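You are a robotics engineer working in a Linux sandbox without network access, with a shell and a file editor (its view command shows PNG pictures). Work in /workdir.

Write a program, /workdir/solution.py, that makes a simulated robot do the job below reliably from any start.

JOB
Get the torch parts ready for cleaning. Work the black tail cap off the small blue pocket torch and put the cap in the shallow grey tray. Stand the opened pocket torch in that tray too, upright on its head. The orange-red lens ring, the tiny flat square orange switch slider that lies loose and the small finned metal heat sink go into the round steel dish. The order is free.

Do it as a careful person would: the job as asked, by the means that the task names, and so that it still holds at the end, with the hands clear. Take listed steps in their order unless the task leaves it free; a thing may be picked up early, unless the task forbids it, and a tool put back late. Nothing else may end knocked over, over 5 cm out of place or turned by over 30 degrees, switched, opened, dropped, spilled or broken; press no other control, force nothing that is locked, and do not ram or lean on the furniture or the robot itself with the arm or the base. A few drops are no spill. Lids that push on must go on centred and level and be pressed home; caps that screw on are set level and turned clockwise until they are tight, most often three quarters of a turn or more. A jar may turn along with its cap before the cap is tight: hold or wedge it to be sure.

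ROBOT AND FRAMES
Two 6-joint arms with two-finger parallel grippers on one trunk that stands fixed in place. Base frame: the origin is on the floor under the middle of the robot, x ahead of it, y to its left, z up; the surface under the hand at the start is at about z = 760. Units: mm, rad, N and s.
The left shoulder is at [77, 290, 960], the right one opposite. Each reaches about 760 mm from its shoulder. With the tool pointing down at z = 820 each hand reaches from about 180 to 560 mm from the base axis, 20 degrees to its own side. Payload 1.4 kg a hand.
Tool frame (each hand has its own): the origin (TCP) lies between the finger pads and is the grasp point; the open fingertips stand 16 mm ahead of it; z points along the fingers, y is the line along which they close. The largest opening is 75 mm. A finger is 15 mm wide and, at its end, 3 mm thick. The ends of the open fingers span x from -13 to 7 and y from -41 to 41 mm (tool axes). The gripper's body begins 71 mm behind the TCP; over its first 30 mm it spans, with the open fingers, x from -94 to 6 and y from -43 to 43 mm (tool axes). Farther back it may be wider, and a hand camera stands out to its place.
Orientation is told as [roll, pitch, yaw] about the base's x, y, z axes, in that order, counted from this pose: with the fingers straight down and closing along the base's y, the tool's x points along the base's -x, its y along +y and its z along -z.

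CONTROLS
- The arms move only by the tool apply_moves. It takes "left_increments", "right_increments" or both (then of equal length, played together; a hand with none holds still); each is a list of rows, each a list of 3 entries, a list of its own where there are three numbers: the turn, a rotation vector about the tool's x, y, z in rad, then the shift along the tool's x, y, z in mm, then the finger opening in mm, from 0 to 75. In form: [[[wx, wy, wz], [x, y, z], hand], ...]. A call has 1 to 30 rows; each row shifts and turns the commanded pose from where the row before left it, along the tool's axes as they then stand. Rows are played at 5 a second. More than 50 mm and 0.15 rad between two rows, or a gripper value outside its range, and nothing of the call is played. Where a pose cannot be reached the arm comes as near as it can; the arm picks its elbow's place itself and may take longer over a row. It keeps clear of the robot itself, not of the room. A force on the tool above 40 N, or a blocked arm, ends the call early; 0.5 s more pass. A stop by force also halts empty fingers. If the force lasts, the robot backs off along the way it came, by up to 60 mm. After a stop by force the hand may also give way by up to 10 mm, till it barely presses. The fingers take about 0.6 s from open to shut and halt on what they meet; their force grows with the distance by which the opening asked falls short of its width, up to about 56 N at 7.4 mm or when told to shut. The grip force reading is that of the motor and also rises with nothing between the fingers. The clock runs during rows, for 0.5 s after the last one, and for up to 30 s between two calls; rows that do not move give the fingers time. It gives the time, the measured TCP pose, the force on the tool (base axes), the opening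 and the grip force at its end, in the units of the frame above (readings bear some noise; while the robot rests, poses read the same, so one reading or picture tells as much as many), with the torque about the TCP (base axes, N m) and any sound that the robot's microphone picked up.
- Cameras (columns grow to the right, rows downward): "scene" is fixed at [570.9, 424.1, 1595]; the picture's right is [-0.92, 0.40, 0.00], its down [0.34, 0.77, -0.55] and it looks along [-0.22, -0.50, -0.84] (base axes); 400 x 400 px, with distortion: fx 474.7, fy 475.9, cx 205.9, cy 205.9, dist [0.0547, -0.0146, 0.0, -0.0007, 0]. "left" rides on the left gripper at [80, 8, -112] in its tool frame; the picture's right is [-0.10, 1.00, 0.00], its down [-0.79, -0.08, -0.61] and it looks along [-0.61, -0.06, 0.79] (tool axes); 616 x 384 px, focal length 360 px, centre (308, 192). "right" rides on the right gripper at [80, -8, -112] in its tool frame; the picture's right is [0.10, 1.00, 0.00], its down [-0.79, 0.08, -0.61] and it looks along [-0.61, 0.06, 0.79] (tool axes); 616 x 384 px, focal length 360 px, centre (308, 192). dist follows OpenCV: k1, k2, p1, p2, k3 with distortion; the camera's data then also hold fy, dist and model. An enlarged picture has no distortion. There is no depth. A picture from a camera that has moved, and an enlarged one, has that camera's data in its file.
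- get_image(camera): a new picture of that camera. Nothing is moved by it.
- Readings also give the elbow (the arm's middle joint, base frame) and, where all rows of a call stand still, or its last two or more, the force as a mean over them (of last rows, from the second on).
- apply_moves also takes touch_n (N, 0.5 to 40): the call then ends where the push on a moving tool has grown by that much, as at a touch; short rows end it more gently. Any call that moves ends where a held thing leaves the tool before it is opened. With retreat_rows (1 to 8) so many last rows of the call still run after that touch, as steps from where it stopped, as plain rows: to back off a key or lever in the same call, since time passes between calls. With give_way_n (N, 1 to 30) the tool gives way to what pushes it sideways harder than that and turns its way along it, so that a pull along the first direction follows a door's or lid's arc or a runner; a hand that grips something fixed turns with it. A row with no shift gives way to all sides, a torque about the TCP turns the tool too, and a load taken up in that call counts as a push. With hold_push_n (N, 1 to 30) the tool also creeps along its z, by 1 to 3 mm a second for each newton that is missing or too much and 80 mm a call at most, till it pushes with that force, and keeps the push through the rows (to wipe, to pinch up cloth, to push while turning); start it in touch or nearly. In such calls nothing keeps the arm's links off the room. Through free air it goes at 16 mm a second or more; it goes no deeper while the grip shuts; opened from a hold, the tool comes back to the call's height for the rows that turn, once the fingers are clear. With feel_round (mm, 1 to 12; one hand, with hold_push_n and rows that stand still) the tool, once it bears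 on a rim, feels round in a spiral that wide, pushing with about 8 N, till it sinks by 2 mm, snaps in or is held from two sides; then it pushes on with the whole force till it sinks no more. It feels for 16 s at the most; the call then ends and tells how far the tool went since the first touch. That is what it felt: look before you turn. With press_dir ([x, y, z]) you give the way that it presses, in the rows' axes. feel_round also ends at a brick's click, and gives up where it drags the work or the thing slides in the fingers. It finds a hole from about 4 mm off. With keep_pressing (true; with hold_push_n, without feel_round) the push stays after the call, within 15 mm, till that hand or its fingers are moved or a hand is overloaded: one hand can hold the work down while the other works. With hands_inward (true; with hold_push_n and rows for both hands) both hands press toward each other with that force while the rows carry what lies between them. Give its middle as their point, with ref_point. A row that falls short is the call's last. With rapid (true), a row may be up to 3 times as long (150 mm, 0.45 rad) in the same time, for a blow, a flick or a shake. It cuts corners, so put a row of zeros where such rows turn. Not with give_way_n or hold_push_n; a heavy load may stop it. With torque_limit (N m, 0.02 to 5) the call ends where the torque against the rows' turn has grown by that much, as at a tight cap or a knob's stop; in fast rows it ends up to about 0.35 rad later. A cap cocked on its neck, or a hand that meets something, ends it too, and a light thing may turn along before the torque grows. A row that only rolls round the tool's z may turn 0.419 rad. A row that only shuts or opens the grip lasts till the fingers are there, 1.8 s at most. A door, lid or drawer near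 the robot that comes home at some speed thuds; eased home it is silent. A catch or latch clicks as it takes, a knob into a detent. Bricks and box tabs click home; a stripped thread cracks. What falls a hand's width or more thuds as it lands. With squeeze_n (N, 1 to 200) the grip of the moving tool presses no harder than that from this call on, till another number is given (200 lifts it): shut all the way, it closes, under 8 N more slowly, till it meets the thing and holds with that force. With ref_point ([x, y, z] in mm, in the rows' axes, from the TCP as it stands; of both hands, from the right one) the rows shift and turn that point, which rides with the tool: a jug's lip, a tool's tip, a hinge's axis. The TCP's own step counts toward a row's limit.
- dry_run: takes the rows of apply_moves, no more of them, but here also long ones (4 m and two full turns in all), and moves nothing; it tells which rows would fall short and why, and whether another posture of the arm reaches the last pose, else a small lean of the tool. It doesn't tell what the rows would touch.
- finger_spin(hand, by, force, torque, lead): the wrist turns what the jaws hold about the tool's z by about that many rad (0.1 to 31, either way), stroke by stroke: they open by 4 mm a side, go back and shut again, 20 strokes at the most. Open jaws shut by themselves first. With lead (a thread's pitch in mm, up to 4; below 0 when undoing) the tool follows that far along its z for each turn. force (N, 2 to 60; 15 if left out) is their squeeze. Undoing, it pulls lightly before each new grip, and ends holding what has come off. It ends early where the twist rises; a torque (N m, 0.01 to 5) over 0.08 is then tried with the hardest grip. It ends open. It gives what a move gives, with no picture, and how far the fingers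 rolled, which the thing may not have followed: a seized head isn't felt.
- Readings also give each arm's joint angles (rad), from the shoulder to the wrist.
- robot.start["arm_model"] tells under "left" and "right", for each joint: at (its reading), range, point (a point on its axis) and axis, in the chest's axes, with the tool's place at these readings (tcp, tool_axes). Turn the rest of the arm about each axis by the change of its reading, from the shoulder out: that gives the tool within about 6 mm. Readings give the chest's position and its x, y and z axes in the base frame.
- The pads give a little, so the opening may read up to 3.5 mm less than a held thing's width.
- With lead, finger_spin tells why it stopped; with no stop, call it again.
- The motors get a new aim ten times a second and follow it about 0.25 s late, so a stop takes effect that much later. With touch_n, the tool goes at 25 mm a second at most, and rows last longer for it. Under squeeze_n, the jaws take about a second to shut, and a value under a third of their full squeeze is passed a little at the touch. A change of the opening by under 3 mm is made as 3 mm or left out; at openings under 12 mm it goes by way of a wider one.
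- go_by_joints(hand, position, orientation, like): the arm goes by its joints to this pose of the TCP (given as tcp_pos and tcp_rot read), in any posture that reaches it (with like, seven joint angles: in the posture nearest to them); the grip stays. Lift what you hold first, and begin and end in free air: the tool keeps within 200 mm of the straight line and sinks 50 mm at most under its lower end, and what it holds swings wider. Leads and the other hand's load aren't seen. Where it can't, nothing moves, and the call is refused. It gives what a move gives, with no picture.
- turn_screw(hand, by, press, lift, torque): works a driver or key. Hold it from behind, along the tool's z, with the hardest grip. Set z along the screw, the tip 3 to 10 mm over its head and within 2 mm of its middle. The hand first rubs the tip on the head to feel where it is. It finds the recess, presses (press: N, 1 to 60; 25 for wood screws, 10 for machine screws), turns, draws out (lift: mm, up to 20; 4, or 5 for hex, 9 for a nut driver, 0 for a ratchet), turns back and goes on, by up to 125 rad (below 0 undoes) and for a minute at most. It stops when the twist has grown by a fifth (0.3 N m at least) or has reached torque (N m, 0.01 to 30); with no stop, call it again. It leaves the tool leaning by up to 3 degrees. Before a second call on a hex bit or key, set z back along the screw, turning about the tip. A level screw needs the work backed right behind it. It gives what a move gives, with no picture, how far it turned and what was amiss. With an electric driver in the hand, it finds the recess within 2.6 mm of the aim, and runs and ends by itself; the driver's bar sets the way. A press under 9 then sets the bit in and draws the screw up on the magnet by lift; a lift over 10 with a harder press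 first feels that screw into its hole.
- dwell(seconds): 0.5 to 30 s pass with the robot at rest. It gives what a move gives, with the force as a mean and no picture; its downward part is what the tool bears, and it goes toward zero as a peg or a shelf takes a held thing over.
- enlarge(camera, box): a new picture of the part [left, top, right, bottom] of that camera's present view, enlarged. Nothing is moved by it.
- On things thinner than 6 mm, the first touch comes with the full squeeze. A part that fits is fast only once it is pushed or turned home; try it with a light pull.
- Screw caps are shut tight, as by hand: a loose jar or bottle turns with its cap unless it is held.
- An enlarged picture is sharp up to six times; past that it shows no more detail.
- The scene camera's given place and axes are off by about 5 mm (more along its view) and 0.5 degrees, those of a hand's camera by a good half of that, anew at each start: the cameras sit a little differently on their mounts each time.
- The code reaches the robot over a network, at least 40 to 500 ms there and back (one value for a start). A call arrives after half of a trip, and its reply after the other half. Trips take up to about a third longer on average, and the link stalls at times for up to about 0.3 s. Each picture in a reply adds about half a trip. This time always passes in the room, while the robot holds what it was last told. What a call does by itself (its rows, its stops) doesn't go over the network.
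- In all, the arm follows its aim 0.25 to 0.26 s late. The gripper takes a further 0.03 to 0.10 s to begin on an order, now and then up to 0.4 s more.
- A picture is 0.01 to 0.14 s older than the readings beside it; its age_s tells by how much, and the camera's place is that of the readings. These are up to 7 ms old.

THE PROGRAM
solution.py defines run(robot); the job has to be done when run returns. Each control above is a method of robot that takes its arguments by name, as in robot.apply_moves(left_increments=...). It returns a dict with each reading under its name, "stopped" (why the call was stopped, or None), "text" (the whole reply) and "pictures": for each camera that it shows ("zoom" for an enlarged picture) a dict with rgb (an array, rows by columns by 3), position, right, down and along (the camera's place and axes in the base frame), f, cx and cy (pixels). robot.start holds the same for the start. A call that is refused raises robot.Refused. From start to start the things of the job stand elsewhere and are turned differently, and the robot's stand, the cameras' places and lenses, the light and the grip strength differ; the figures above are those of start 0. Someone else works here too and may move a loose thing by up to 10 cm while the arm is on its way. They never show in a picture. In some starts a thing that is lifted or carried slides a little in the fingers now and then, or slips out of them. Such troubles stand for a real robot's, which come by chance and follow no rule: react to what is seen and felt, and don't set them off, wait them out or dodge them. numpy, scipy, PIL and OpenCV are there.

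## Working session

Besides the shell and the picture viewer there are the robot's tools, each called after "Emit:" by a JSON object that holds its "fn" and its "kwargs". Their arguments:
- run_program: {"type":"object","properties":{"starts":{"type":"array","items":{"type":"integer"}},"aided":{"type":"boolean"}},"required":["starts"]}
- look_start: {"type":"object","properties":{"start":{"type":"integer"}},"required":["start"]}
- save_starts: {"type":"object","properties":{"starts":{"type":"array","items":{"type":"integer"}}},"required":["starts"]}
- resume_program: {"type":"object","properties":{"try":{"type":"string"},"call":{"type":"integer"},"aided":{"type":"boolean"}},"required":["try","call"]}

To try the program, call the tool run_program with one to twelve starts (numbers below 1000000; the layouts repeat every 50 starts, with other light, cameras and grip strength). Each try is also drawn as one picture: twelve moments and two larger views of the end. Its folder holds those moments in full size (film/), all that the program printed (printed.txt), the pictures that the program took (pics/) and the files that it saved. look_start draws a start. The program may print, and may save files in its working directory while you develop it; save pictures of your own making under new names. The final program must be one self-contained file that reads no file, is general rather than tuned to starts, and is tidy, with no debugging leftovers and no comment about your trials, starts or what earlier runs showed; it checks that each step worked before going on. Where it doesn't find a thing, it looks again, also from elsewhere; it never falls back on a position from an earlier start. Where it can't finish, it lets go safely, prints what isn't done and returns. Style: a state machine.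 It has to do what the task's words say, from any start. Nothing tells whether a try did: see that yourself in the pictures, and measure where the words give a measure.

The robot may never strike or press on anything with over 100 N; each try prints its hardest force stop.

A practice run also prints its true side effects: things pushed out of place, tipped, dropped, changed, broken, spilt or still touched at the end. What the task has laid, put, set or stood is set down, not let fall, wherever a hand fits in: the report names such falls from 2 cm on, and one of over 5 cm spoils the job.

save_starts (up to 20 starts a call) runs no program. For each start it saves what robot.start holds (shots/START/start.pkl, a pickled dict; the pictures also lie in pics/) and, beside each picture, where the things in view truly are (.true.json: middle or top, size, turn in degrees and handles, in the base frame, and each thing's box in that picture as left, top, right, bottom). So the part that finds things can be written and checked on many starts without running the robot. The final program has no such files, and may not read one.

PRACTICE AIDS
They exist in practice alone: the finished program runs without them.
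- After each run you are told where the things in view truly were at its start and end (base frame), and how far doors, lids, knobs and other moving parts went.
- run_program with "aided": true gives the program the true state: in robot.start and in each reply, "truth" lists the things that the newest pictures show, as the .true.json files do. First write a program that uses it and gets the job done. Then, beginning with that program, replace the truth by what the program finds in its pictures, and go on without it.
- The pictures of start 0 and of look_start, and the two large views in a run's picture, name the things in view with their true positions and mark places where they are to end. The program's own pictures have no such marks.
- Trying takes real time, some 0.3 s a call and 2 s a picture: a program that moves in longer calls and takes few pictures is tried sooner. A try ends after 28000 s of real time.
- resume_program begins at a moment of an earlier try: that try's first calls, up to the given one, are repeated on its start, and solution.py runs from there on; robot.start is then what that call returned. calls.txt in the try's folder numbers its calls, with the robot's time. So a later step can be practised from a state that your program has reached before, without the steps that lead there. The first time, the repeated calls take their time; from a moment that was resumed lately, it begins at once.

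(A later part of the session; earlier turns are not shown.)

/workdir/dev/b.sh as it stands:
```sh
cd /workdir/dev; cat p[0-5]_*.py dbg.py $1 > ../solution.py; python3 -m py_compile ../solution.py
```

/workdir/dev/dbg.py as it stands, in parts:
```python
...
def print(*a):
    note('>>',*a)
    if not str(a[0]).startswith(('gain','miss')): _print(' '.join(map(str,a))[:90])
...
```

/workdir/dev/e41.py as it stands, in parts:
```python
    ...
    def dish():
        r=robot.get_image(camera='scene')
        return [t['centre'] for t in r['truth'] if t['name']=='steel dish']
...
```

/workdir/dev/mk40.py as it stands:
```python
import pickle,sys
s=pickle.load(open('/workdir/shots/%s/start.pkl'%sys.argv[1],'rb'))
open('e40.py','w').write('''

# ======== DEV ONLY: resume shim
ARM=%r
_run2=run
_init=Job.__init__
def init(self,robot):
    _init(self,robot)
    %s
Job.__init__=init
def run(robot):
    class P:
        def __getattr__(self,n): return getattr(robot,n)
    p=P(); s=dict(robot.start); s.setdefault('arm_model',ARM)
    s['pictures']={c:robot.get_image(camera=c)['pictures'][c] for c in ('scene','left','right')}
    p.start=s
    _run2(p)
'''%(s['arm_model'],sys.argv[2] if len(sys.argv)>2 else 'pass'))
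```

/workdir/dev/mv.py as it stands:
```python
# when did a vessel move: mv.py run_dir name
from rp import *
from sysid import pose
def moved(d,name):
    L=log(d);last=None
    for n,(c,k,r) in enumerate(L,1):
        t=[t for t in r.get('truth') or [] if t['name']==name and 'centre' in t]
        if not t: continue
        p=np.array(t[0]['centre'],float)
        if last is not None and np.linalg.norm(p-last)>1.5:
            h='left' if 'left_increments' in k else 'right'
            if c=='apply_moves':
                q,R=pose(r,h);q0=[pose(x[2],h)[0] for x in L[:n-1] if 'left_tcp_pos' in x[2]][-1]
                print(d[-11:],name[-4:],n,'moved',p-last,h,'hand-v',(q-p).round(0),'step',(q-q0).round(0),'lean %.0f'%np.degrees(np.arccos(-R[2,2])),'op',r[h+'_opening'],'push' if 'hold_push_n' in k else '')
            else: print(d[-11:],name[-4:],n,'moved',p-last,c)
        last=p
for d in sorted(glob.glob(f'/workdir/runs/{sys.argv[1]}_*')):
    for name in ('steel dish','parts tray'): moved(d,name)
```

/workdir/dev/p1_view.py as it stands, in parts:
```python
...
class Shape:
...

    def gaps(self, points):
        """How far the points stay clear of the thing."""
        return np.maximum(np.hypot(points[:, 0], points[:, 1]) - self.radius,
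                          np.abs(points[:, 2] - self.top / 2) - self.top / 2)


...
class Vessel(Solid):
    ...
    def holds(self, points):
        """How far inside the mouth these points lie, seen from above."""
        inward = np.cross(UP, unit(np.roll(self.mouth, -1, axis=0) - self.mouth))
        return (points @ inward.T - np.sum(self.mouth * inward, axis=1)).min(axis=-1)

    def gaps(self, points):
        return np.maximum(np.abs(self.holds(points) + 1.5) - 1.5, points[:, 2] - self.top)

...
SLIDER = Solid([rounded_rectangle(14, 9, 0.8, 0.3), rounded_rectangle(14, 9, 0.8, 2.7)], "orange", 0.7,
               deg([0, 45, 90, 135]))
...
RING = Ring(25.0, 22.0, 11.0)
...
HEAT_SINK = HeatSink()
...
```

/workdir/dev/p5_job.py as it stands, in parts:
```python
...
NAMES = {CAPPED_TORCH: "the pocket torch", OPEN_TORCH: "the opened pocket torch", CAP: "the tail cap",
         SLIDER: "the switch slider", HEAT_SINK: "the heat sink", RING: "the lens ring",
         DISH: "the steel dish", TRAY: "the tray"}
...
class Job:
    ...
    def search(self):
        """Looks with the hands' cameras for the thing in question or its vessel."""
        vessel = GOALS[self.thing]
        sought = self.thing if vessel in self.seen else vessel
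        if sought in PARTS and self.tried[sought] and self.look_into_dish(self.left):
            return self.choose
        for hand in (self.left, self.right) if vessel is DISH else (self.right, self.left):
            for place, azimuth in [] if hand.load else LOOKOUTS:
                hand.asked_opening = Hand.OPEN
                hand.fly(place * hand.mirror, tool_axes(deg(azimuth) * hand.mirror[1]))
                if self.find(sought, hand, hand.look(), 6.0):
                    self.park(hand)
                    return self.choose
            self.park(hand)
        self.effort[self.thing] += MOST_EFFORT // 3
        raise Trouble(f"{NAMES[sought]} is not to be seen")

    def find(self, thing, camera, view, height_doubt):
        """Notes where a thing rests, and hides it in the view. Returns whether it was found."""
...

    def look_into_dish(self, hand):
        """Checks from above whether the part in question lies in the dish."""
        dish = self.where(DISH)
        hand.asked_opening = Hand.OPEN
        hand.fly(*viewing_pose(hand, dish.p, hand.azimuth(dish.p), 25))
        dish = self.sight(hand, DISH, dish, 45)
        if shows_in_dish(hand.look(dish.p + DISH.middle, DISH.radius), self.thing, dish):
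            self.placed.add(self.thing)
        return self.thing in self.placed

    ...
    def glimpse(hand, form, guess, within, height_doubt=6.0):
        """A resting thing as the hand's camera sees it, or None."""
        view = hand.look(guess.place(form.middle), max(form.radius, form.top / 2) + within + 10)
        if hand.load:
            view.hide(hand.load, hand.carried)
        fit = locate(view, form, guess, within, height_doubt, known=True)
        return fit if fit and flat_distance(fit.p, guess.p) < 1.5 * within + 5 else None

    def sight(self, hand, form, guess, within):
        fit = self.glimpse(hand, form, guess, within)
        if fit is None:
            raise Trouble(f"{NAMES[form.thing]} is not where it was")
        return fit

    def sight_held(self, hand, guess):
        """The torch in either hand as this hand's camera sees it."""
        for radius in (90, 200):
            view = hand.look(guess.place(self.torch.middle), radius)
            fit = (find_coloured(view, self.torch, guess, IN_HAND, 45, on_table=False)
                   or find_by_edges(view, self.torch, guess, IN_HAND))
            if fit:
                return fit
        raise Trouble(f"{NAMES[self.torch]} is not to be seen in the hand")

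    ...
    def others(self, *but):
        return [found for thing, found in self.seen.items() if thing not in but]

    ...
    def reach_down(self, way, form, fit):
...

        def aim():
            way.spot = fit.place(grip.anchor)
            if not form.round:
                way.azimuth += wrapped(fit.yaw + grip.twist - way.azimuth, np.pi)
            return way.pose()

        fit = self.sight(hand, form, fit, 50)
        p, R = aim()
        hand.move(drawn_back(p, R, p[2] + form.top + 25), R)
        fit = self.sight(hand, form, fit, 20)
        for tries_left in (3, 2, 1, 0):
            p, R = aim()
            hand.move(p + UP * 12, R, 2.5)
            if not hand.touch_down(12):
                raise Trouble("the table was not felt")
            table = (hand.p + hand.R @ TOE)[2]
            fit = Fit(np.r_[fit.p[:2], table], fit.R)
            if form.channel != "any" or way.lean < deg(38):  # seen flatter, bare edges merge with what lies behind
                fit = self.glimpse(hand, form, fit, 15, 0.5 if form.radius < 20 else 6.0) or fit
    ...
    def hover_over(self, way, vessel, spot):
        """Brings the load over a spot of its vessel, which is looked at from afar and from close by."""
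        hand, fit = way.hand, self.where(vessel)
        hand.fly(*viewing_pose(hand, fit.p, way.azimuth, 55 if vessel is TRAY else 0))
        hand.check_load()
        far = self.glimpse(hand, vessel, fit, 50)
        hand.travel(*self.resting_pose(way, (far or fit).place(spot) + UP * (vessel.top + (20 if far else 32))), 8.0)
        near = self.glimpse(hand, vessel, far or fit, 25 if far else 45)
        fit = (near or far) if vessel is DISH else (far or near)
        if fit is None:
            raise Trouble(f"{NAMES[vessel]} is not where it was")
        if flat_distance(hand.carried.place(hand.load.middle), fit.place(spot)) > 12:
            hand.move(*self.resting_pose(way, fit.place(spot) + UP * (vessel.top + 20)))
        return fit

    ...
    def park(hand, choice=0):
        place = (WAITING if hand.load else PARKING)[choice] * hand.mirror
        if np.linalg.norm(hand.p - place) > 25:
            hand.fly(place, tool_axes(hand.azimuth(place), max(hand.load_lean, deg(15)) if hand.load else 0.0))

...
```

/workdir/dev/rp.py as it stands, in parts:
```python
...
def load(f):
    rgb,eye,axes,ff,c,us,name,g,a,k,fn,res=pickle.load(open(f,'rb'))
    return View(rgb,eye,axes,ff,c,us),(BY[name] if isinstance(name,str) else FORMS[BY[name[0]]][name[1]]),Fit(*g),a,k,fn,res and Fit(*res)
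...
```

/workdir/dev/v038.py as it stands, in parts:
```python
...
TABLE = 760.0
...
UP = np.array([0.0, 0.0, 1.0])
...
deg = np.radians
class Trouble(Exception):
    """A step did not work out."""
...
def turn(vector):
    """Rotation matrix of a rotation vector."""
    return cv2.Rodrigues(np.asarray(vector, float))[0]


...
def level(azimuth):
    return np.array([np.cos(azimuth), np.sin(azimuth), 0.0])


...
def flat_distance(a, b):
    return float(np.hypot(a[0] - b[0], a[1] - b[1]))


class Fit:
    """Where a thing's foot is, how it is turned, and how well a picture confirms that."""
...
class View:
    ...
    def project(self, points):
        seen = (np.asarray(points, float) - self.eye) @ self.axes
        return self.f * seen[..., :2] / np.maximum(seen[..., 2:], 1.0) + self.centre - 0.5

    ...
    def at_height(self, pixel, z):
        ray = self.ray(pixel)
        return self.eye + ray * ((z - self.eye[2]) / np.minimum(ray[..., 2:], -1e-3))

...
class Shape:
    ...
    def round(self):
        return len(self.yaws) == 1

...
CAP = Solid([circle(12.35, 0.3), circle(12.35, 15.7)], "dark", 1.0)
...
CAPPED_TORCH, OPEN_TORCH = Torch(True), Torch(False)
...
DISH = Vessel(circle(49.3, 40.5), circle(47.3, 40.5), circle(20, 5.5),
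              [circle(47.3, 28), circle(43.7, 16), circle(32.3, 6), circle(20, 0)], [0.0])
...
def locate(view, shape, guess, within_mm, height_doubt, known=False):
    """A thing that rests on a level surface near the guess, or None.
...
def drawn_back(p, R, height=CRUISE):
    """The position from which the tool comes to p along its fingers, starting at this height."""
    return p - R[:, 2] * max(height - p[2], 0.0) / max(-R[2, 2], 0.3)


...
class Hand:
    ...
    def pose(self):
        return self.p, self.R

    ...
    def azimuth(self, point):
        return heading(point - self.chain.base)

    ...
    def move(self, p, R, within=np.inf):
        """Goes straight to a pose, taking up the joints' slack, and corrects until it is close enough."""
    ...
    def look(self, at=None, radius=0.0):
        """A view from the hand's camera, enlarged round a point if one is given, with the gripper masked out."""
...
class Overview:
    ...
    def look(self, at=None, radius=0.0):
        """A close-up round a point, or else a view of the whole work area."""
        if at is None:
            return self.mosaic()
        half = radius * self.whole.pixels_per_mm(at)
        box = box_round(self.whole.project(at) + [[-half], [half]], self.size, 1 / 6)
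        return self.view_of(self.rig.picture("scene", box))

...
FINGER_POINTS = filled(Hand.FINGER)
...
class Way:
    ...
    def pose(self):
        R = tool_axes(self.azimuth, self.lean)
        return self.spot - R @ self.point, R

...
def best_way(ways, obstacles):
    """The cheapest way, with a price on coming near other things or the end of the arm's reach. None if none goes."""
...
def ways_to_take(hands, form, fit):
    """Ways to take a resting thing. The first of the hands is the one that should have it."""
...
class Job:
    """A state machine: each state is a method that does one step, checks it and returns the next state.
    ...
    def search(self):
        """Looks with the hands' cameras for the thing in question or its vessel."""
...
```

Emit:
{"fn": "resume_program", "kwargs": {"try": "039_start131", "call": 141, "aided": true}}

```text
start 131: the program ran to its end; ended at 264 s after 22 calls; force stops 0; side effects: none; picture: runs/042_start131/film.png
truly, at the start (base frame, mm): pocket torch middle [409.0, 6.0, 798.0], turned 144.0 degrees; parts tray top [508.0, -333.0, 764.0], turned 39.0 degrees; lens ring middle [389.0, 126.0, 765.0], turned 29.0 degrees; steel dish middle [542.0, 147.0, 781.0], turned -8.0 degrees; switch cap middle [498.0, 68.0, 761.0], turned 147.0 degrees; used heat sink middle [468.0, 239.0, 766.0], turned 172.0 degrees; torch tail cap middle [409.0, 6.0, 844.0], turned 144.0 degrees; pocket torch switch middle [418.0, 18.0, 802.0], slid to -0.0 (shut 0.0, open 6.0); parts tray middle [508.0, -333.0, 772.0], turned 39.0 degrees
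truly, at the end (base frame, mm): pocket torch middle [539.0, -305.0, 802.0], turned 107.0 degrees; parts tray top [511.0, -327.0, 764.0], turned 38.0 degrees; lens ring middle [389.0, 126.0, 765.0], turned 29.0 degrees; steel dish middle [569.0, 97.0, 781.0], turned -7.0 degrees; switch cap middle [498.0, 68.0, 761.0], turned 147.0 degrees; used heat sink middle [468.0, 239.0, 766.0], turned 172.0 degrees; treble knob middle [699.0, 102.0, 771.0], turned to 50.0 degrees (shut -135.0, open 135.0); bass knob middle [704.0, 83.0, 771.0], turned to -0.0 degrees (shut -135.0, open 135.0); volume knob middle [708.0, 64.0, 771.0], turned to 70.0 degrees (shut 0.0, open 270.0); torch tail cap middle [472.0, -353.0, 772.0], turned 94.0 degrees; amplifier middle [757.0, 95.0, 770.0], turned 102.0 degrees; phone middle [751.0, -14.0, 764.0], turned -78.0 degrees; parts tray middle [511.0, -327.0, 772.0], turned 38.0 degrees; pocket torch switch middle [553.0, -300.0, 806.0], slid to -0.0 (shut 0.0, open 6.0); amplifier power plug middle [813.0, 131.0, 770.0], turned 102.0 degrees; red clip jaw middle [780.0, -129.0, 767.0], turned to -0.0 degrees (shut 0.0, open 14.0)
truly, parts that move: pocket torch switch slides from 0 (shut) to 6 (open) mm: -0 at the start, -0 to -0 on the way, -0 at the end; treble knob turns from -135 (shut) to 135 (open) degrees: 50 at the start, 50 to 50 on the way, 50 at the end; bass knob turns from -135 (shut) to 135 (open) degrees: -0 at the start, -0 to -0 on the way, -0 at the end; volume knob turns from 0 (shut) to 270 (open) degrees: 70 at the start, 70 to 70 on the way, 70 at the end; red clip jaw turns from 0 (shut) to 14 (open) degrees: -0 at the start, -0 to -0 on the way, -0 at the end
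[451.3  82.8 897.5] [[542.0, 147.0, 781.0]]
[457.  81. 886.] [-2.2  1.2  0.8] [[542.0, 147.0, 781.0]]
[463.  78. 873.] [-1.2 -0.5  1.4] [[553.0, 91.0, 781.0]]
[466.  80. 858.] [-9.6  3.7 -1.1] [[553.0, 91.0, 781.0]]
[473.  80. 846.] [-9.3  4.  -0.9] [[553.0, 91.0, 781.0]]
[479.  78. 834.] [-7.7  2.9  0.3] [[553.0, 91.0, 781.0]]
[483.  76. 820.] [-4.6  1.8  0.4] [[553.0, 91.0, 781.0]]
[491.  73. 810.] [-1.7  1.8  1.6] [[555.0, 92.0, 782.0]]
[494.  73. 795.] [-3.1  1.8  0.4] [[560.0, 93.0, 789.0]]
[[569.0, 97.0, 781.0]]
```

```bash
cd /workdir/dev
python3 - <<'E'
import glob,re
from collections import Counter
import numpy as np
C=Counter();D={'dish':[],'tray':[]}
for f in sorted(glob.glob('/workdir/runs/0[1-4]*/trace.txt')):
    if int(f.split('/')[3][:3])<19: continue
    for blk in open(f).read().split('== ')[1:]:
        if blk.startswith('put'):
            L=[l for l in blk.split('\n') if re.search(r'see (dish|tray)',l)]
            if len(L)>=2:
                v=re.search(r'see (dish|tray)',L[0]).group(1)
                C[v,'None' not in L[0],'None' not in L[1]]+=1
                if 'None' not in L[0] and 'None' not in L[1]:
                    d=re.findall(r'array\(\[([^\]]*)\]',L[1])[1]; D[v].append(np.hypot(*[float(x) for x in d.split(',')[:2]]))
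print(sorted(C.items()))
for v in D: print(v,np.percentile(D[v],[50,90,97,100]).round(1))
E
```

```text
[(('dish', True, True), 151), (('tray', True, True), 99)]
dish [ 4.   7.2  8.4 10.3]
tray [ 6.1 17.9 29.  29.7]
```

```bash
cd /workdir/dev && python3 - <<'E'
s=open('p5_job.py').read()
s=s.replace('''    def sight_held(self, hand, guess):
''','''    def check_vessels(self, spot):
        """Makes sure with the fixed camera that no vessel near a spot has been moved since the way was chosen."""
        for vessel, before in self.seen.values():
            if isinstance(vessel, Vessel) and flat_distance(before.p, spot) < vessel.radius + 150:
                now = locate(self.overview.look(before.p, vessel.radius + 110), vessel, before, 105, 0.3)
                if now and flat_distance(now.p, before.p) > 20:
                    raise Trouble(f"{NAMES[vessel]} has been moved")

    def sight_held(self, hand, guess):
''')
s=s.replace('''        p, R = aim()
        hand.move(drawn_back(p, R, p[2] + form.top + 25), R)
        fit = self.sight(hand, form, fit, 20)
''','''        for height in (DISH.top + 22, form.top + 25):
            p, R = aim()
            hand.move(drawn_back(p, R, p[2] + height), R)
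            self.check_vessels(fit.p)
            fit = self.sight(hand, form, fit, 20)
''')
s=s.replace('''        fit = (near or far) if vessel is DISH else (far or near)
        if fit is None:
            raise Trouble(f"{NAMES[vessel]} is not where it was")
''','''        fit = (near or far) if vessel is DISH else (far or near)
        if fit is None or (near is None and self.effort[self.thing] < 3):
            raise Trouble(f"{NAMES[vessel]} is not where it was")
        self.check_vessels(fit.p)
''')
open('p5_job.py','w').write(s)
E
python3 mk40.py 131 "self.torch=OPEN_TORCH; self.placed={CAP,OPEN_TORCH}"; sh b.sh e40.py
```

```text
(no output)
```

Emit:
{"fn": "resume_program", "kwargs": {"try": "039_start131", "call": 122, "aided": true}}

```text
start 131: the program ran to its end; ended at 571 s after 264 calls; force stops 0; side effects: none; picture: runs/043_start131/film.png
truly, at the start (base frame, mm): pocket torch middle [409.0, 6.0, 798.0], turned 144.0 degrees; parts tray top [508.0, -333.0, 764.0], turned 39.0 degrees; lens ring middle [389.0, 126.0, 765.0], turned 29.0 degrees; steel dish middle [542.0, 147.0, 781.0], turned -8.0 degrees; switch cap middle [498.0, 68.0, 761.0], turned 147.0 degrees; used heat sink middle [468.0, 239.0, 766.0], turned 172.0 degrees; torch tail cap middle [409.0, 6.0, 844.0], turned 144.0 degrees; pocket torch switch middle [418.0, 18.0, 802.0], slid to -0.0 (shut 0.0, open 6.0); parts tray middle [508.0, -333.0, 772.0], turned 39.0 degrees
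truly, at the end (base frame, mm): pocket torch middle [539.0, -305.0, 802.0], turned 107.0 degrees; lens ring middle [560.0, 88.0, 785.0], turned 38.0 degrees; steel dish middle [553.0, 90.0, 781.0], turned -8.0 degrees; switch cap middle [498.0, 68.0, 761.0], turned 147.0 degrees; used heat sink middle [553.0, 93.0, 773.0], turned 155.0 degrees; torch tail cap middle [472.0, -353.0, 772.0], turned 94.0 degrees; parts tray middle [511.0, -327.0, 772.0], turned 38.0 degrees; pocket torch switch middle [553.0, -300.0, 806.0], slid to -0.0 (shut 0.0, open 6.0)
truly, parts that move: pocket torch switch slides from 0 (shut) to 6 (open) mm: -0 at the start, -0 to -0 on the way, -0 at the end; treble knob turns from -135 (shut) to 135 (open) degrees: 50 at the start, 50 to 50 on the way, 50 at the end; bass knob turns from -135 (shut) to 135 (open) degrees: -0 at the start, -0 to -0 on the way, -0 at the end; volume knob turns from 0 (shut) to 270 (open) degrees: 70 at the start, 70 to 70 on the way, 70 at the end; red clip jaw turns from 0 (shut) to 14 (open) degrees: -0 at the start, -0 to -0 on the way, -0 at the end; phone power button slides from 0 (shut) to 0 (open) mm: -0 at the start, -0 to -0 on the way, -0 at the end
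take: the steel dish has been moved
```

```bash
cd /workdir/dev && cut -c1-150 ../runs/043_start131/trace.txt | sed 's/array//g; s/[][(),]//g; s/  */ /g' | grep -v "^[0-9]* [lr] \|see tray\|see torch\|see cap\|None" | head -75 | cut -c1-90; ls ../runs/043_start131/dbg | grep indish | grep jpg
```

```text
0 == prepare pocket torch
2 == survey pocket torch
11 see dish 530.2 143.6 760. 'd' 25.2 183.6 0. 0. 0. 0 0.8
11 see ring 374.5 121.6 760.1 'd' -130.5 161.6 0.1 0.1 0. -6 0.81
12 see sink 455.4 236.6 760. 'd' -6.6 -5.4 0. 0. 0. 172 0.81
20 see slider 486.1 63.9 759.9 'd' 0.1 -0.1 -0.1 -0.1 -0. 153 0.79
20 == take switch slider
20 way left 486.1 63.9 759.9 az -27 2 lean 15 op 24 gap 14 9 0
22 see slider 501.9 70.1 748.9 'd' 15.8 6.3 -11. 8.2 -5.1 148 0.97
24 see dish 542.2 87.2 760. 'd' 12. -56.4 0. 0. 0. 0 0.76
24 >> take: the steel dish has been moved
24 == recover switch slider
26 == survey switch slider
37 see dish 542.2 88.4 760. 'd' 37.2 128.4 0. 0. 0. 0 0.77
37 see ring 374.5 121.6 760.1 'd' -130.5 161.6 0.1 0.1 0. -6 0.82
38 see sink 455.3 236.6 760. 'd' -5.7 -5.4 0. 0. 0. 172 0.82
46 see slider 686.5 -23.1 760. 'd' 1.5 -2.1 -0. -0. -0. 102 0.46
65 see slider 685.5 -18.6 760. 'd' -0.5 2.4 -0. -0. -0. 101 0.47
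65 == search switch slider
67 see dish 553.5 97.5 755.1 'd' 11.3 9.1 -4.9 2.7 0. 0 0.86
68 indish the switch slider False
71 see slider 510.2 76.4 733.8 'd' 20.2 -4.6 -26.2 2. -1. -32 0.99
72 == take heat sink
72 way left 455.3 236.6 760. az -8 1 lean 15 op 45 gap 51 20 0
75 see sink 465.3 241.1 756.1 'd' 10. 4.5 -3.9 0. 0. 172 0.74
77 see dish 541. 87.2 760. 'd' -1.2 -1.2 0. 0. 0. 0 0.77
78 see sink 471.1 241.3 752.4 'd' 5.8 0.2 -3.7 0. 0. 172 0.78
80 see dish 542.2 88.4 760. 'd' 0. 0. 0. 0. 0. 0 0.78
81 see sink 468.2 241.5 757.2 'd' -2.9 0.3 4.7 0. 0. 172 0.8
86 see sink 467.9 240.6 757.9 'd' -0.3 -0.9 -0.1 0. 0. 172 0.68
88 == put heat sink
91 see dish 552. 94.7 755.2 'd' 9.8 6.3 -4.8 2.8 0.4 0 0.84
93 see dish 553.8 95. 759.3 'd' 1.9 0.4 4. 2.7 -0.3 0 0.82
94 see dish 542.2 88.4 760. 'd' 0. 0. 0. 0. 0. 0 0.68
103 see dish 551.6 94.7 756.4 'd' 9.4 6.3 -3.6 3.1 -0.6 0 0.83
104 indish the heat sink True
104 == survey heat sink
114 see dish 542.2 87.2 760. 'd' 37.2 127.2 0. 0. 0. 0 0.79
114 see ring 374.6 121.6 760.1 'd' -130.4 161.6 0.1 0.1 0. -2 0.81
129 see slider 683.4 -21.2 760. 'd' -1.6 -0.2 0. -0. -0. 8 0.46
155 see slider 686.4 -23.1 760. 'd' 1.4 -2.1 -0. -0. -0. 101 0.47
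155 == search switch slider
157 see dish 553.2 97.1 755.5 'd' 11. 9.9 -4.5 3. -0. 0 0.85
158 indish the switch slider False
161 see slider 510.2 76.4 734. 'd' 20.2 -4.6 -26. 2.1 -0.7 148 0.99
162 == take lens ring
162 way left 374.6 121.6 760.1 az -32 -2 lean 15 op 75 gap 48 50 0
165 see ring 387.9 131.5 755.4 'd' 13.4 9.9 -4.7 -1.3 0.4 -8 0.82
167 see dish 542.2 87.2 760. 'd' 0. 0. 0. 0. 0. 0 0.78
168 see ring 387.6 131.9 758.4 'd' -0.3 0.4 3. 0.3 0.3 -11 0.8
170 see dish 542.2 87.2 760. 'd' 0. 0. 0. 0. 0. 0 0.77
171 see ring 388.6 130.8 758.8 'd' 1. -1.1 0.3 3.1 -1.8 -15 0.84
176 see ring 388.6 128.6 758.2 'd' -0. -2.2 -0.2 2.6 -1.7 -18 0.82
178 == put lens ring
181 see dish 552.5 97.1 756.1 'd' 10.3 9.9 -3.9 3.2 -0.1 0 0.78
183 see dish 553.7 94.8 760.8 'd' 1.2 -2.3 4.6 2.4 -1.1 0 0.74
184 see dish 542.2 87.2 760. 'd' 0. 0. 0. 0. 0. 0 0.68
195 see dish 552.1 94.9 756. 'd' 9.9 7.7 -4. 2.9 -0.6 0 0.8
196 indish the lens ring True
196 == survey lens ring
206 see dish 542.2 87.2 760. 'd' 37.2 127.2 0. 0. 0. 0 0.77
206 see ring 533.1 81.8 760.1 'd' 28.1 121.8 0.1 0. -0. 9 0.62
223 see slider 685.6 -18.6 760. 'd' 0.6 2.4 -0. -0. -0. 101 0.46
251 see slider 683.4 -21.2 760. 'd' -1.6 -0.2 0. -0. -0. 9 0.47
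251 == search switch slider
253 see dish 551.6 97.7 758.3 'd' 9.4 10.5 -1.7 3.1 -0.9 0 0.82
254 indish the switch slider False
257 see slider 510.4 76.2 733.7 'd' 19.4 -3.8 -26.3 2.7 0. 148 0.98
258 == finish switch slider
068_indish.jpg
104_indish.jpg
158_indish.jpg
196_indish.jpg
254_indish.jpg
```

```bash
cd /workdir/dev && python3 - <<'E'
s=open('p5_job.py').read()
s=s.replace('''                if self.find(sought, hand, hand.look(), 6.0):
                    self.park(hand)
''','''                view = hand.look()
                if self.find(sought, hand, view, 6.0):
                    self.restate(sought, hand, view)
                    self.park(hand)
''')
s=s.replace('''    def look_into_dish(self, hand):
''','''    def restate(self, thing, hand, view):
        """Puts what a hand's camera found on the table top. No two cameras agree, so a vessel by it is the mark."""
        (form, fit), height, shift = self.seen[thing], TABLE, np.zeros(3)
        for vessel, known in self.others(thing):
            if isinstance(vessel, Vessel) and flat_distance(fit.p, known.p) < vessel.radius + 70:
                mark = self.glimpse(hand, vessel, known, 45) or known
                height, shift = mark.p[2], known.p - mark.p
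        self.seen[thing] = form, Fit(view.at_height(view.project(fit.p), height) + shift, turn(UP * fit.yaw))

    def look_into_dish(self, hand):
''')
open('p5_job.py','w').write(s)
E
sh b.sh e40.py
```

```text
(no output)
```

Emit:
{"fn": "resume_program", "kwargs": {"try": "039_start131", "call": 122, "aided": true}}

```text
start 131: the program ran to its end; ended at 612 s after 286 calls; force stops 0; side effects: none; picture: runs/044_start131/film.png
truly, at the start (base frame, mm): pocket torch middle [409.0, 6.0, 798.0], turned 144.0 degrees; parts tray top [508.0, -333.0, 764.0], turned 39.0 degrees; lens ring middle [389.0, 126.0, 765.0], turned 29.0 degrees; steel dish middle [542.0, 147.0, 781.0], turned -8.0 degrees; switch cap middle [498.0, 68.0, 761.0], turned 147.0 degrees; used heat sink middle [468.0, 239.0, 766.0], turned 172.0 degrees; torch tail cap middle [409.0, 6.0, 844.0], turned 144.0 degrees; pocket torch switch middle [418.0, 18.0, 802.0], slid to -0.0 (shut 0.0, open 6.0); parts tray middle [508.0, -333.0, 772.0], turned 39.0 degrees
truly, at the end (base frame, mm): pocket torch middle [539.0, -305.0, 802.0], turned 107.0 degrees; lens ring middle [585.0, 110.0, 784.0], turned 46.0 degrees; steel dish middle [576.0, 111.0, 781.0], turned -8.0 degrees; switch cap middle [585.0, 107.0, 768.0], turned 42.0 degrees; used heat sink middle [569.0, 116.0, 773.0], turned 158.0 degrees; torch tail cap middle [472.0, -353.0, 772.0], turned 94.0 degrees; parts tray middle [511.0, -327.0, 772.0], turned 38.0 degrees; pocket torch switch middle [553.0, -300.0, 806.0], slid to -0.0 (shut 0.0, open 6.0)
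truly, parts that move: pocket torch switch slides from 0 (shut) to 6 (open) mm: -0 at the start, -0 to -0 on the way, -0 at the end; treble knob turns from -135 (shut) to 135 (open) degrees: 50 at the start, 50 to 50 on the way, 50 at the end; bass knob turns from -135 (shut) to 135 (open) degrees: -0 at the start, -0 to -0 on the way, -0 at the end; volume knob turns from 0 (shut) to 270 (open) degrees: 70 at the start, 70 to 70 on the way, 70 at the end; red clip jaw turns from 0 (shut) to 14 (open) degrees: -0 at the start, -0 to -0 on the way, -0 at the end; phone power button slides from 0 (shut) to 0 (open) mm: -0 at the start, -0 to -0 on the way, -0 at the end
take: the steel dish has been moved
put: the steel dish has been moved
```

```bash
cd /workdir/dev && python3 mv.py 044; cut -c1-150 ../runs/044_start131/trace.txt | sed 's/array//g; s/[][(),]//g; s/  */ /g' | awk '/== take switch/{n++} n>=2' | head -32 | cut -c1-95
```

```text
44_start131 dish 23 moved [ 11. -56.   0.] left hand-v [-66. -10.  47.] step [ 36.  -2. -68.] lean 15 op 24.1 
44_start131 dish 80 moved [4. 5. 0.] left hand-v [-62. -29.  20.] step [  2.   5. -30.] lean 15 op 39.0 
44_start131 dish 83 moved [19. 17.  3.] left hand-v [-76. -39.   1.] step [  5.   7. -16.] lean 15 op 39.0 
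44_start131 dish 84 moved [-4.  3. -3.] left hand-v [-72. -42.  -0.] step [-0.  0. -4.] lean 15 op 39.0 
44_start131 dish 134 moved [ 1. -2.  0.] left hand-v [ 6. -2.  0.] step [ 2. -1. -0.] lean 26 op 22.1 
44_start131 dish 191 moved [ 2. -2.  0.] left hand-v [-8. 10.  1.] step [ 3. -0. -1.] lean 21 op 28.3 
73 == take switch slider
73 way left 486.6 64.4 760. az 58 87 lean 15 op 39 gap -1 14 0
74 r 14 231.7 -400. 981.8 F 3.2 -1.3 2.4 op 58.5 0.1 316.5 
75 l 24 468.9 35.7 901.1 F -10.5 8.6 -1.8 op 39.0 0.0 322.2 
76 see slider 501.6 80.1 751.5 'd' 15. 15.8 -8.5 6.2 6.4 -32 0.98
77 l 6 492.7 62.4 830.7 F -0.6 -0.2 1.3 op 39.0 0.0 325.2 
78 see dish 541. 87.2 760. 'd' -1.2 -1.2 0. 0. 0. 0 0.76
79 see slider 502. 77.5 755.5 'd' 0.4 -2.6 4. 4.1 2.8 -32 0.99
80 l 3 494.7 67.3 801. F 4.5 -1.2 0.6 op 39.0 0.1 328.1 
81 see dish 545.8 92. 760. 'd' 3.6 3.6 0. 0. 0. 0 0.77
82 see slider 502.2 76.6 756.4 'd' 0.2 -0.9 0.9 3.4 2.3 -32 0.99
83 l 2 500.1 74.4 785.3 F -4.6 2.9 2.8 op 39.0 0.0 330.8 
84 l 2 499.9 74.5 780.8 F -0.5 -0.1 1.2 op 39.0 0.0 332.1 
85 l 5 500.6 74.4 777.2 F 1.1 -1.7 4.2 op 39.0 0.1 334.0 push 
86 l 5 500.6 74.4 777.1 F 2.3 -1.7 4.9 op 39.0 0.0 335.9 push 
87 see slider 502.2 74.9 757.4 'd' 0. -1.7 -2.9 0.4 0.2 -33 0.98
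88 l 2 498.4 75.8 781. F 1.1 -0.4 -2.1 op 39.0 0.2 338.0 
89 l 2 502.5 73.3 792.6 F -3.4 0.7 -1.9 op 39.0 0.1 339.4 
90 l 2 500.1 71.5 786. F 9.0 -3.7 -0.4 op 39.0 0.1 340.7 
91 l 2 500.1 70.2 783.3 F -2.2 3.0 1.5 op 39.0 0.1 342.0 
92 l 5 500. 70.5 777. F -1.5 1.1 4.1 op 39.0 0.1 343.9 push 
93 l 5 499.9 70.4 776.8 F -0.4 1.1 5.2 op 39.0 0.7 345.8 push 
94 see slider 501. 72.5 757.1 'd' -1.2 -2.4 -3. 0.1 0.4 147 0.98
95 l 2 495.4 73.3 776.2 F -6.0 3.8 6.0 op 13.1 20.1 349.7 
96 l 4 503. 68.9 807.1 F 8.7 -5.0 -2.0 op 13.1 19.3 351.4 
96 == put switch slider
96 way left 549.5 85.2 766.5 az -24 0 lean 25 op 22 gap 13 None
97 l 7 487.3 51.2 891.9 F 1.1 0.7 -2.0 op 13.1 19.7 353.7 
98 l 20 491.5 108.9 920.9 F 5.3 -2.1 1.0 op 13.1 19.7 358.6 
99 see dish 570.6 121.6 756.2 'd' 28.4 33.2 -3.8 2.6 0.5 0 0.85
100 l 5 571.9 119.8 852.9 F -8.7 3.0 -0.1 op 13.1 19.1 361.4 
101 l 2 573.4 120.8 843.6 F -5.1 1.4 0.5 op 13.1 19.5 362.7 
```

```bash
cd /workdir/dev && python3 - <<'E'
s=open('p1_view.py').read()
s=s.replace('''    def gaps(self, points):
        return np.maximum(np.abs(self.holds(points) + 1.5) - 1.5, points[:, 2] - self.top)
''','''    def gaps(self, points):
        """Gaps to the wall. Where the first of the points lies outside, the vessel counts as solid."""
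        depth = self.holds(points) + 1.5
        return np.maximum((np.abs(depth) if depth[0] > 0 else -depth) - 1.5, points[:, 2] - self.top)
''')
open('p1_view.py','w').write(s)
E
cat > t_near.py <<'E'
from rp import *
class R: start=pickle.load(open('/workdir/shots/131/start.pkl','rb')); Refused=KeyError
j=Job(R); dish=Fit([542,87,760.])
def push(w):
    p,R_=w.pose(); f=FINGER_POINTS+[0,w.opening/2,0]; P=np.vstack([f,f*[1,-1,1]]); P=np.vstack([P-UP*b for b in (0,12,25)])@R_.T+p
    P=P[P[:,2]<801]; return max(0,49.3-np.hypot(*(P-dish.p)[:,:2].T).min())
def show(th,fit):
    w=best_way(ways_to_take(j.hands,th,fit),[(DISH,dish)])
    return '%s%4d/%2d/%2d:%2d'%(w.hand.side[0],np.degrees(w.azimuth-w.hand.azimuth(w.spot)),np.degrees(w.lean),w.opening,push(w))
print(show(SLIDER,Fit([486.6,64.4,760],turn(UP*deg(-32)))))
for th,d in ((SLIDER,61),(HEAT_SINK,68),(RING,78)):
  for yaw in (-30,15):
    print(NAMES[th][-6:],*[show(th,Fit(dish.p+level(deg(a))*d,turn(UP*deg(yaw)))) for a in range(0,360,45)],sep=' | ')
E
python3 t_near.py
```

```text
l  -3/14/33:28
slider | l  -8/29/23:23 | l -12/25/23:15 | l -12/50/23: 9 | l  -8/50/33: 0 | l  -3/50/23: 2 | l   0/14/23:12 | l   0/35/23:24 | l  -4/29/33:15
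slider | l  36/35/33:19 | l  32/25/23:16 | l -57/50/38: 0 | l -53/50/28: 2 | l  41/50/33: 0 | l  45/50/23: 2 | l  44/35/23:10 | l  40/40/23:24
t sink | l  -8/29/35:17 | l -12/45/35:14 | l  76/14/37: 5 | l  -9/45/45: 0 | l  -2/50/35: 0 | l   1/45/35: 8 | r  26/50/37: 0 | l  -3/29/45: 8
t sink | l  36/35/45:12 | l -57/50/37: 7 | l -58/45/47: 0 | l -54/50/37: 0 | l  42/45/45: 0 | l  46/50/35: 0 | l  45/45/35: 8 | l -48/35/37:21
s ring | l  20/35/75: 0 | l  46/29/75: 0 | l -74/25/75: 0 | l -24/20/75: 0 | l  27/20/75: 0 | l  62/40/75: 0 | l -43/29/75: 0 | l -18/35/75: 0
s ring | l  20/35/75: 0 | l  46/29/75: 0 | l -74/25/75: 0 | l -24/20/75: 0 | l  27/20/75: 0 | l  62/40/75: 0 | l -43/29/75: 0 | l -18/35/75: 0
```

```bash
cd /workdir/dev && ls && cat final.sh b.sh && wc -l p*.py && md5sum v038.py ../solution.py
```

```text
__pycache__
a.png
b.png
b.sh
boxpnp.py
dbg.py
dishpics.py
e1.py
e2.py
e20.py
e3.py
e30.py
e4.py
e40.py
e41.py
e5.py
e6.py
e7.py
final.sh
first_ok.py
handpics.py
hands.png
hp.py
kin.py
lib0.py
m.py
mk40.py
mont.py
mv.py
old17
old18
p0_head.py
p1_view.py
p2_hand.py
p3_scene.py
p4_plan.py
p5_job.py
path.py
rp.py
scene0.png
scene1.png
sysid.py
sysid2.py
t.py
t1.py
t10.py
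t11.py
t12.py
t2.py
t3.py
t4.py
t5.py
t6.py
t7.py
t8.py
t9.py
t_34.py
t_edge.py
t_end.py
t_end2.py
t_far.py
t_in.py
t_in2.py
t_in3.py
t_last.py
t_like.py
t_like2.py
t_like3.py
t_near.py
t_rank.py
t_reach.py
t_reg.py
t_relay.py
t_ring.py
t_sh.py
tab.py
tr.sh
v016.py
v019.py
v025.py
v027_final.py
v028.py
v033.py
v038.py
vis.py
cd /workdir/dev; python3 - <<'PY'
import glob
parts=[open(f).read().strip('\n') for f in sorted(glob.glob('p[0-5]_*.py'))]
open('../solution.py','w').write('\n\n\n'.join(parts)+'\n')
PY
python3 -m py_compile ../solution.py
cd /workdir/dev; cat p[0-5]_*.py dbg.py $1 > ../solution.py; python3 -m py_compile ../solution.py
  103 p0_head.py
  587 p1_view.py
  291 p2_hand.py
  137 p3_scene.py
  149 p4_plan.py
  580 p5_job.py
    6 path.py
 1853 total
ce93d77dabb6fa3cb6759c0f609c998f  v038.py
4c1938f32bdde88562005eea92bd8279  ../solution.py
```

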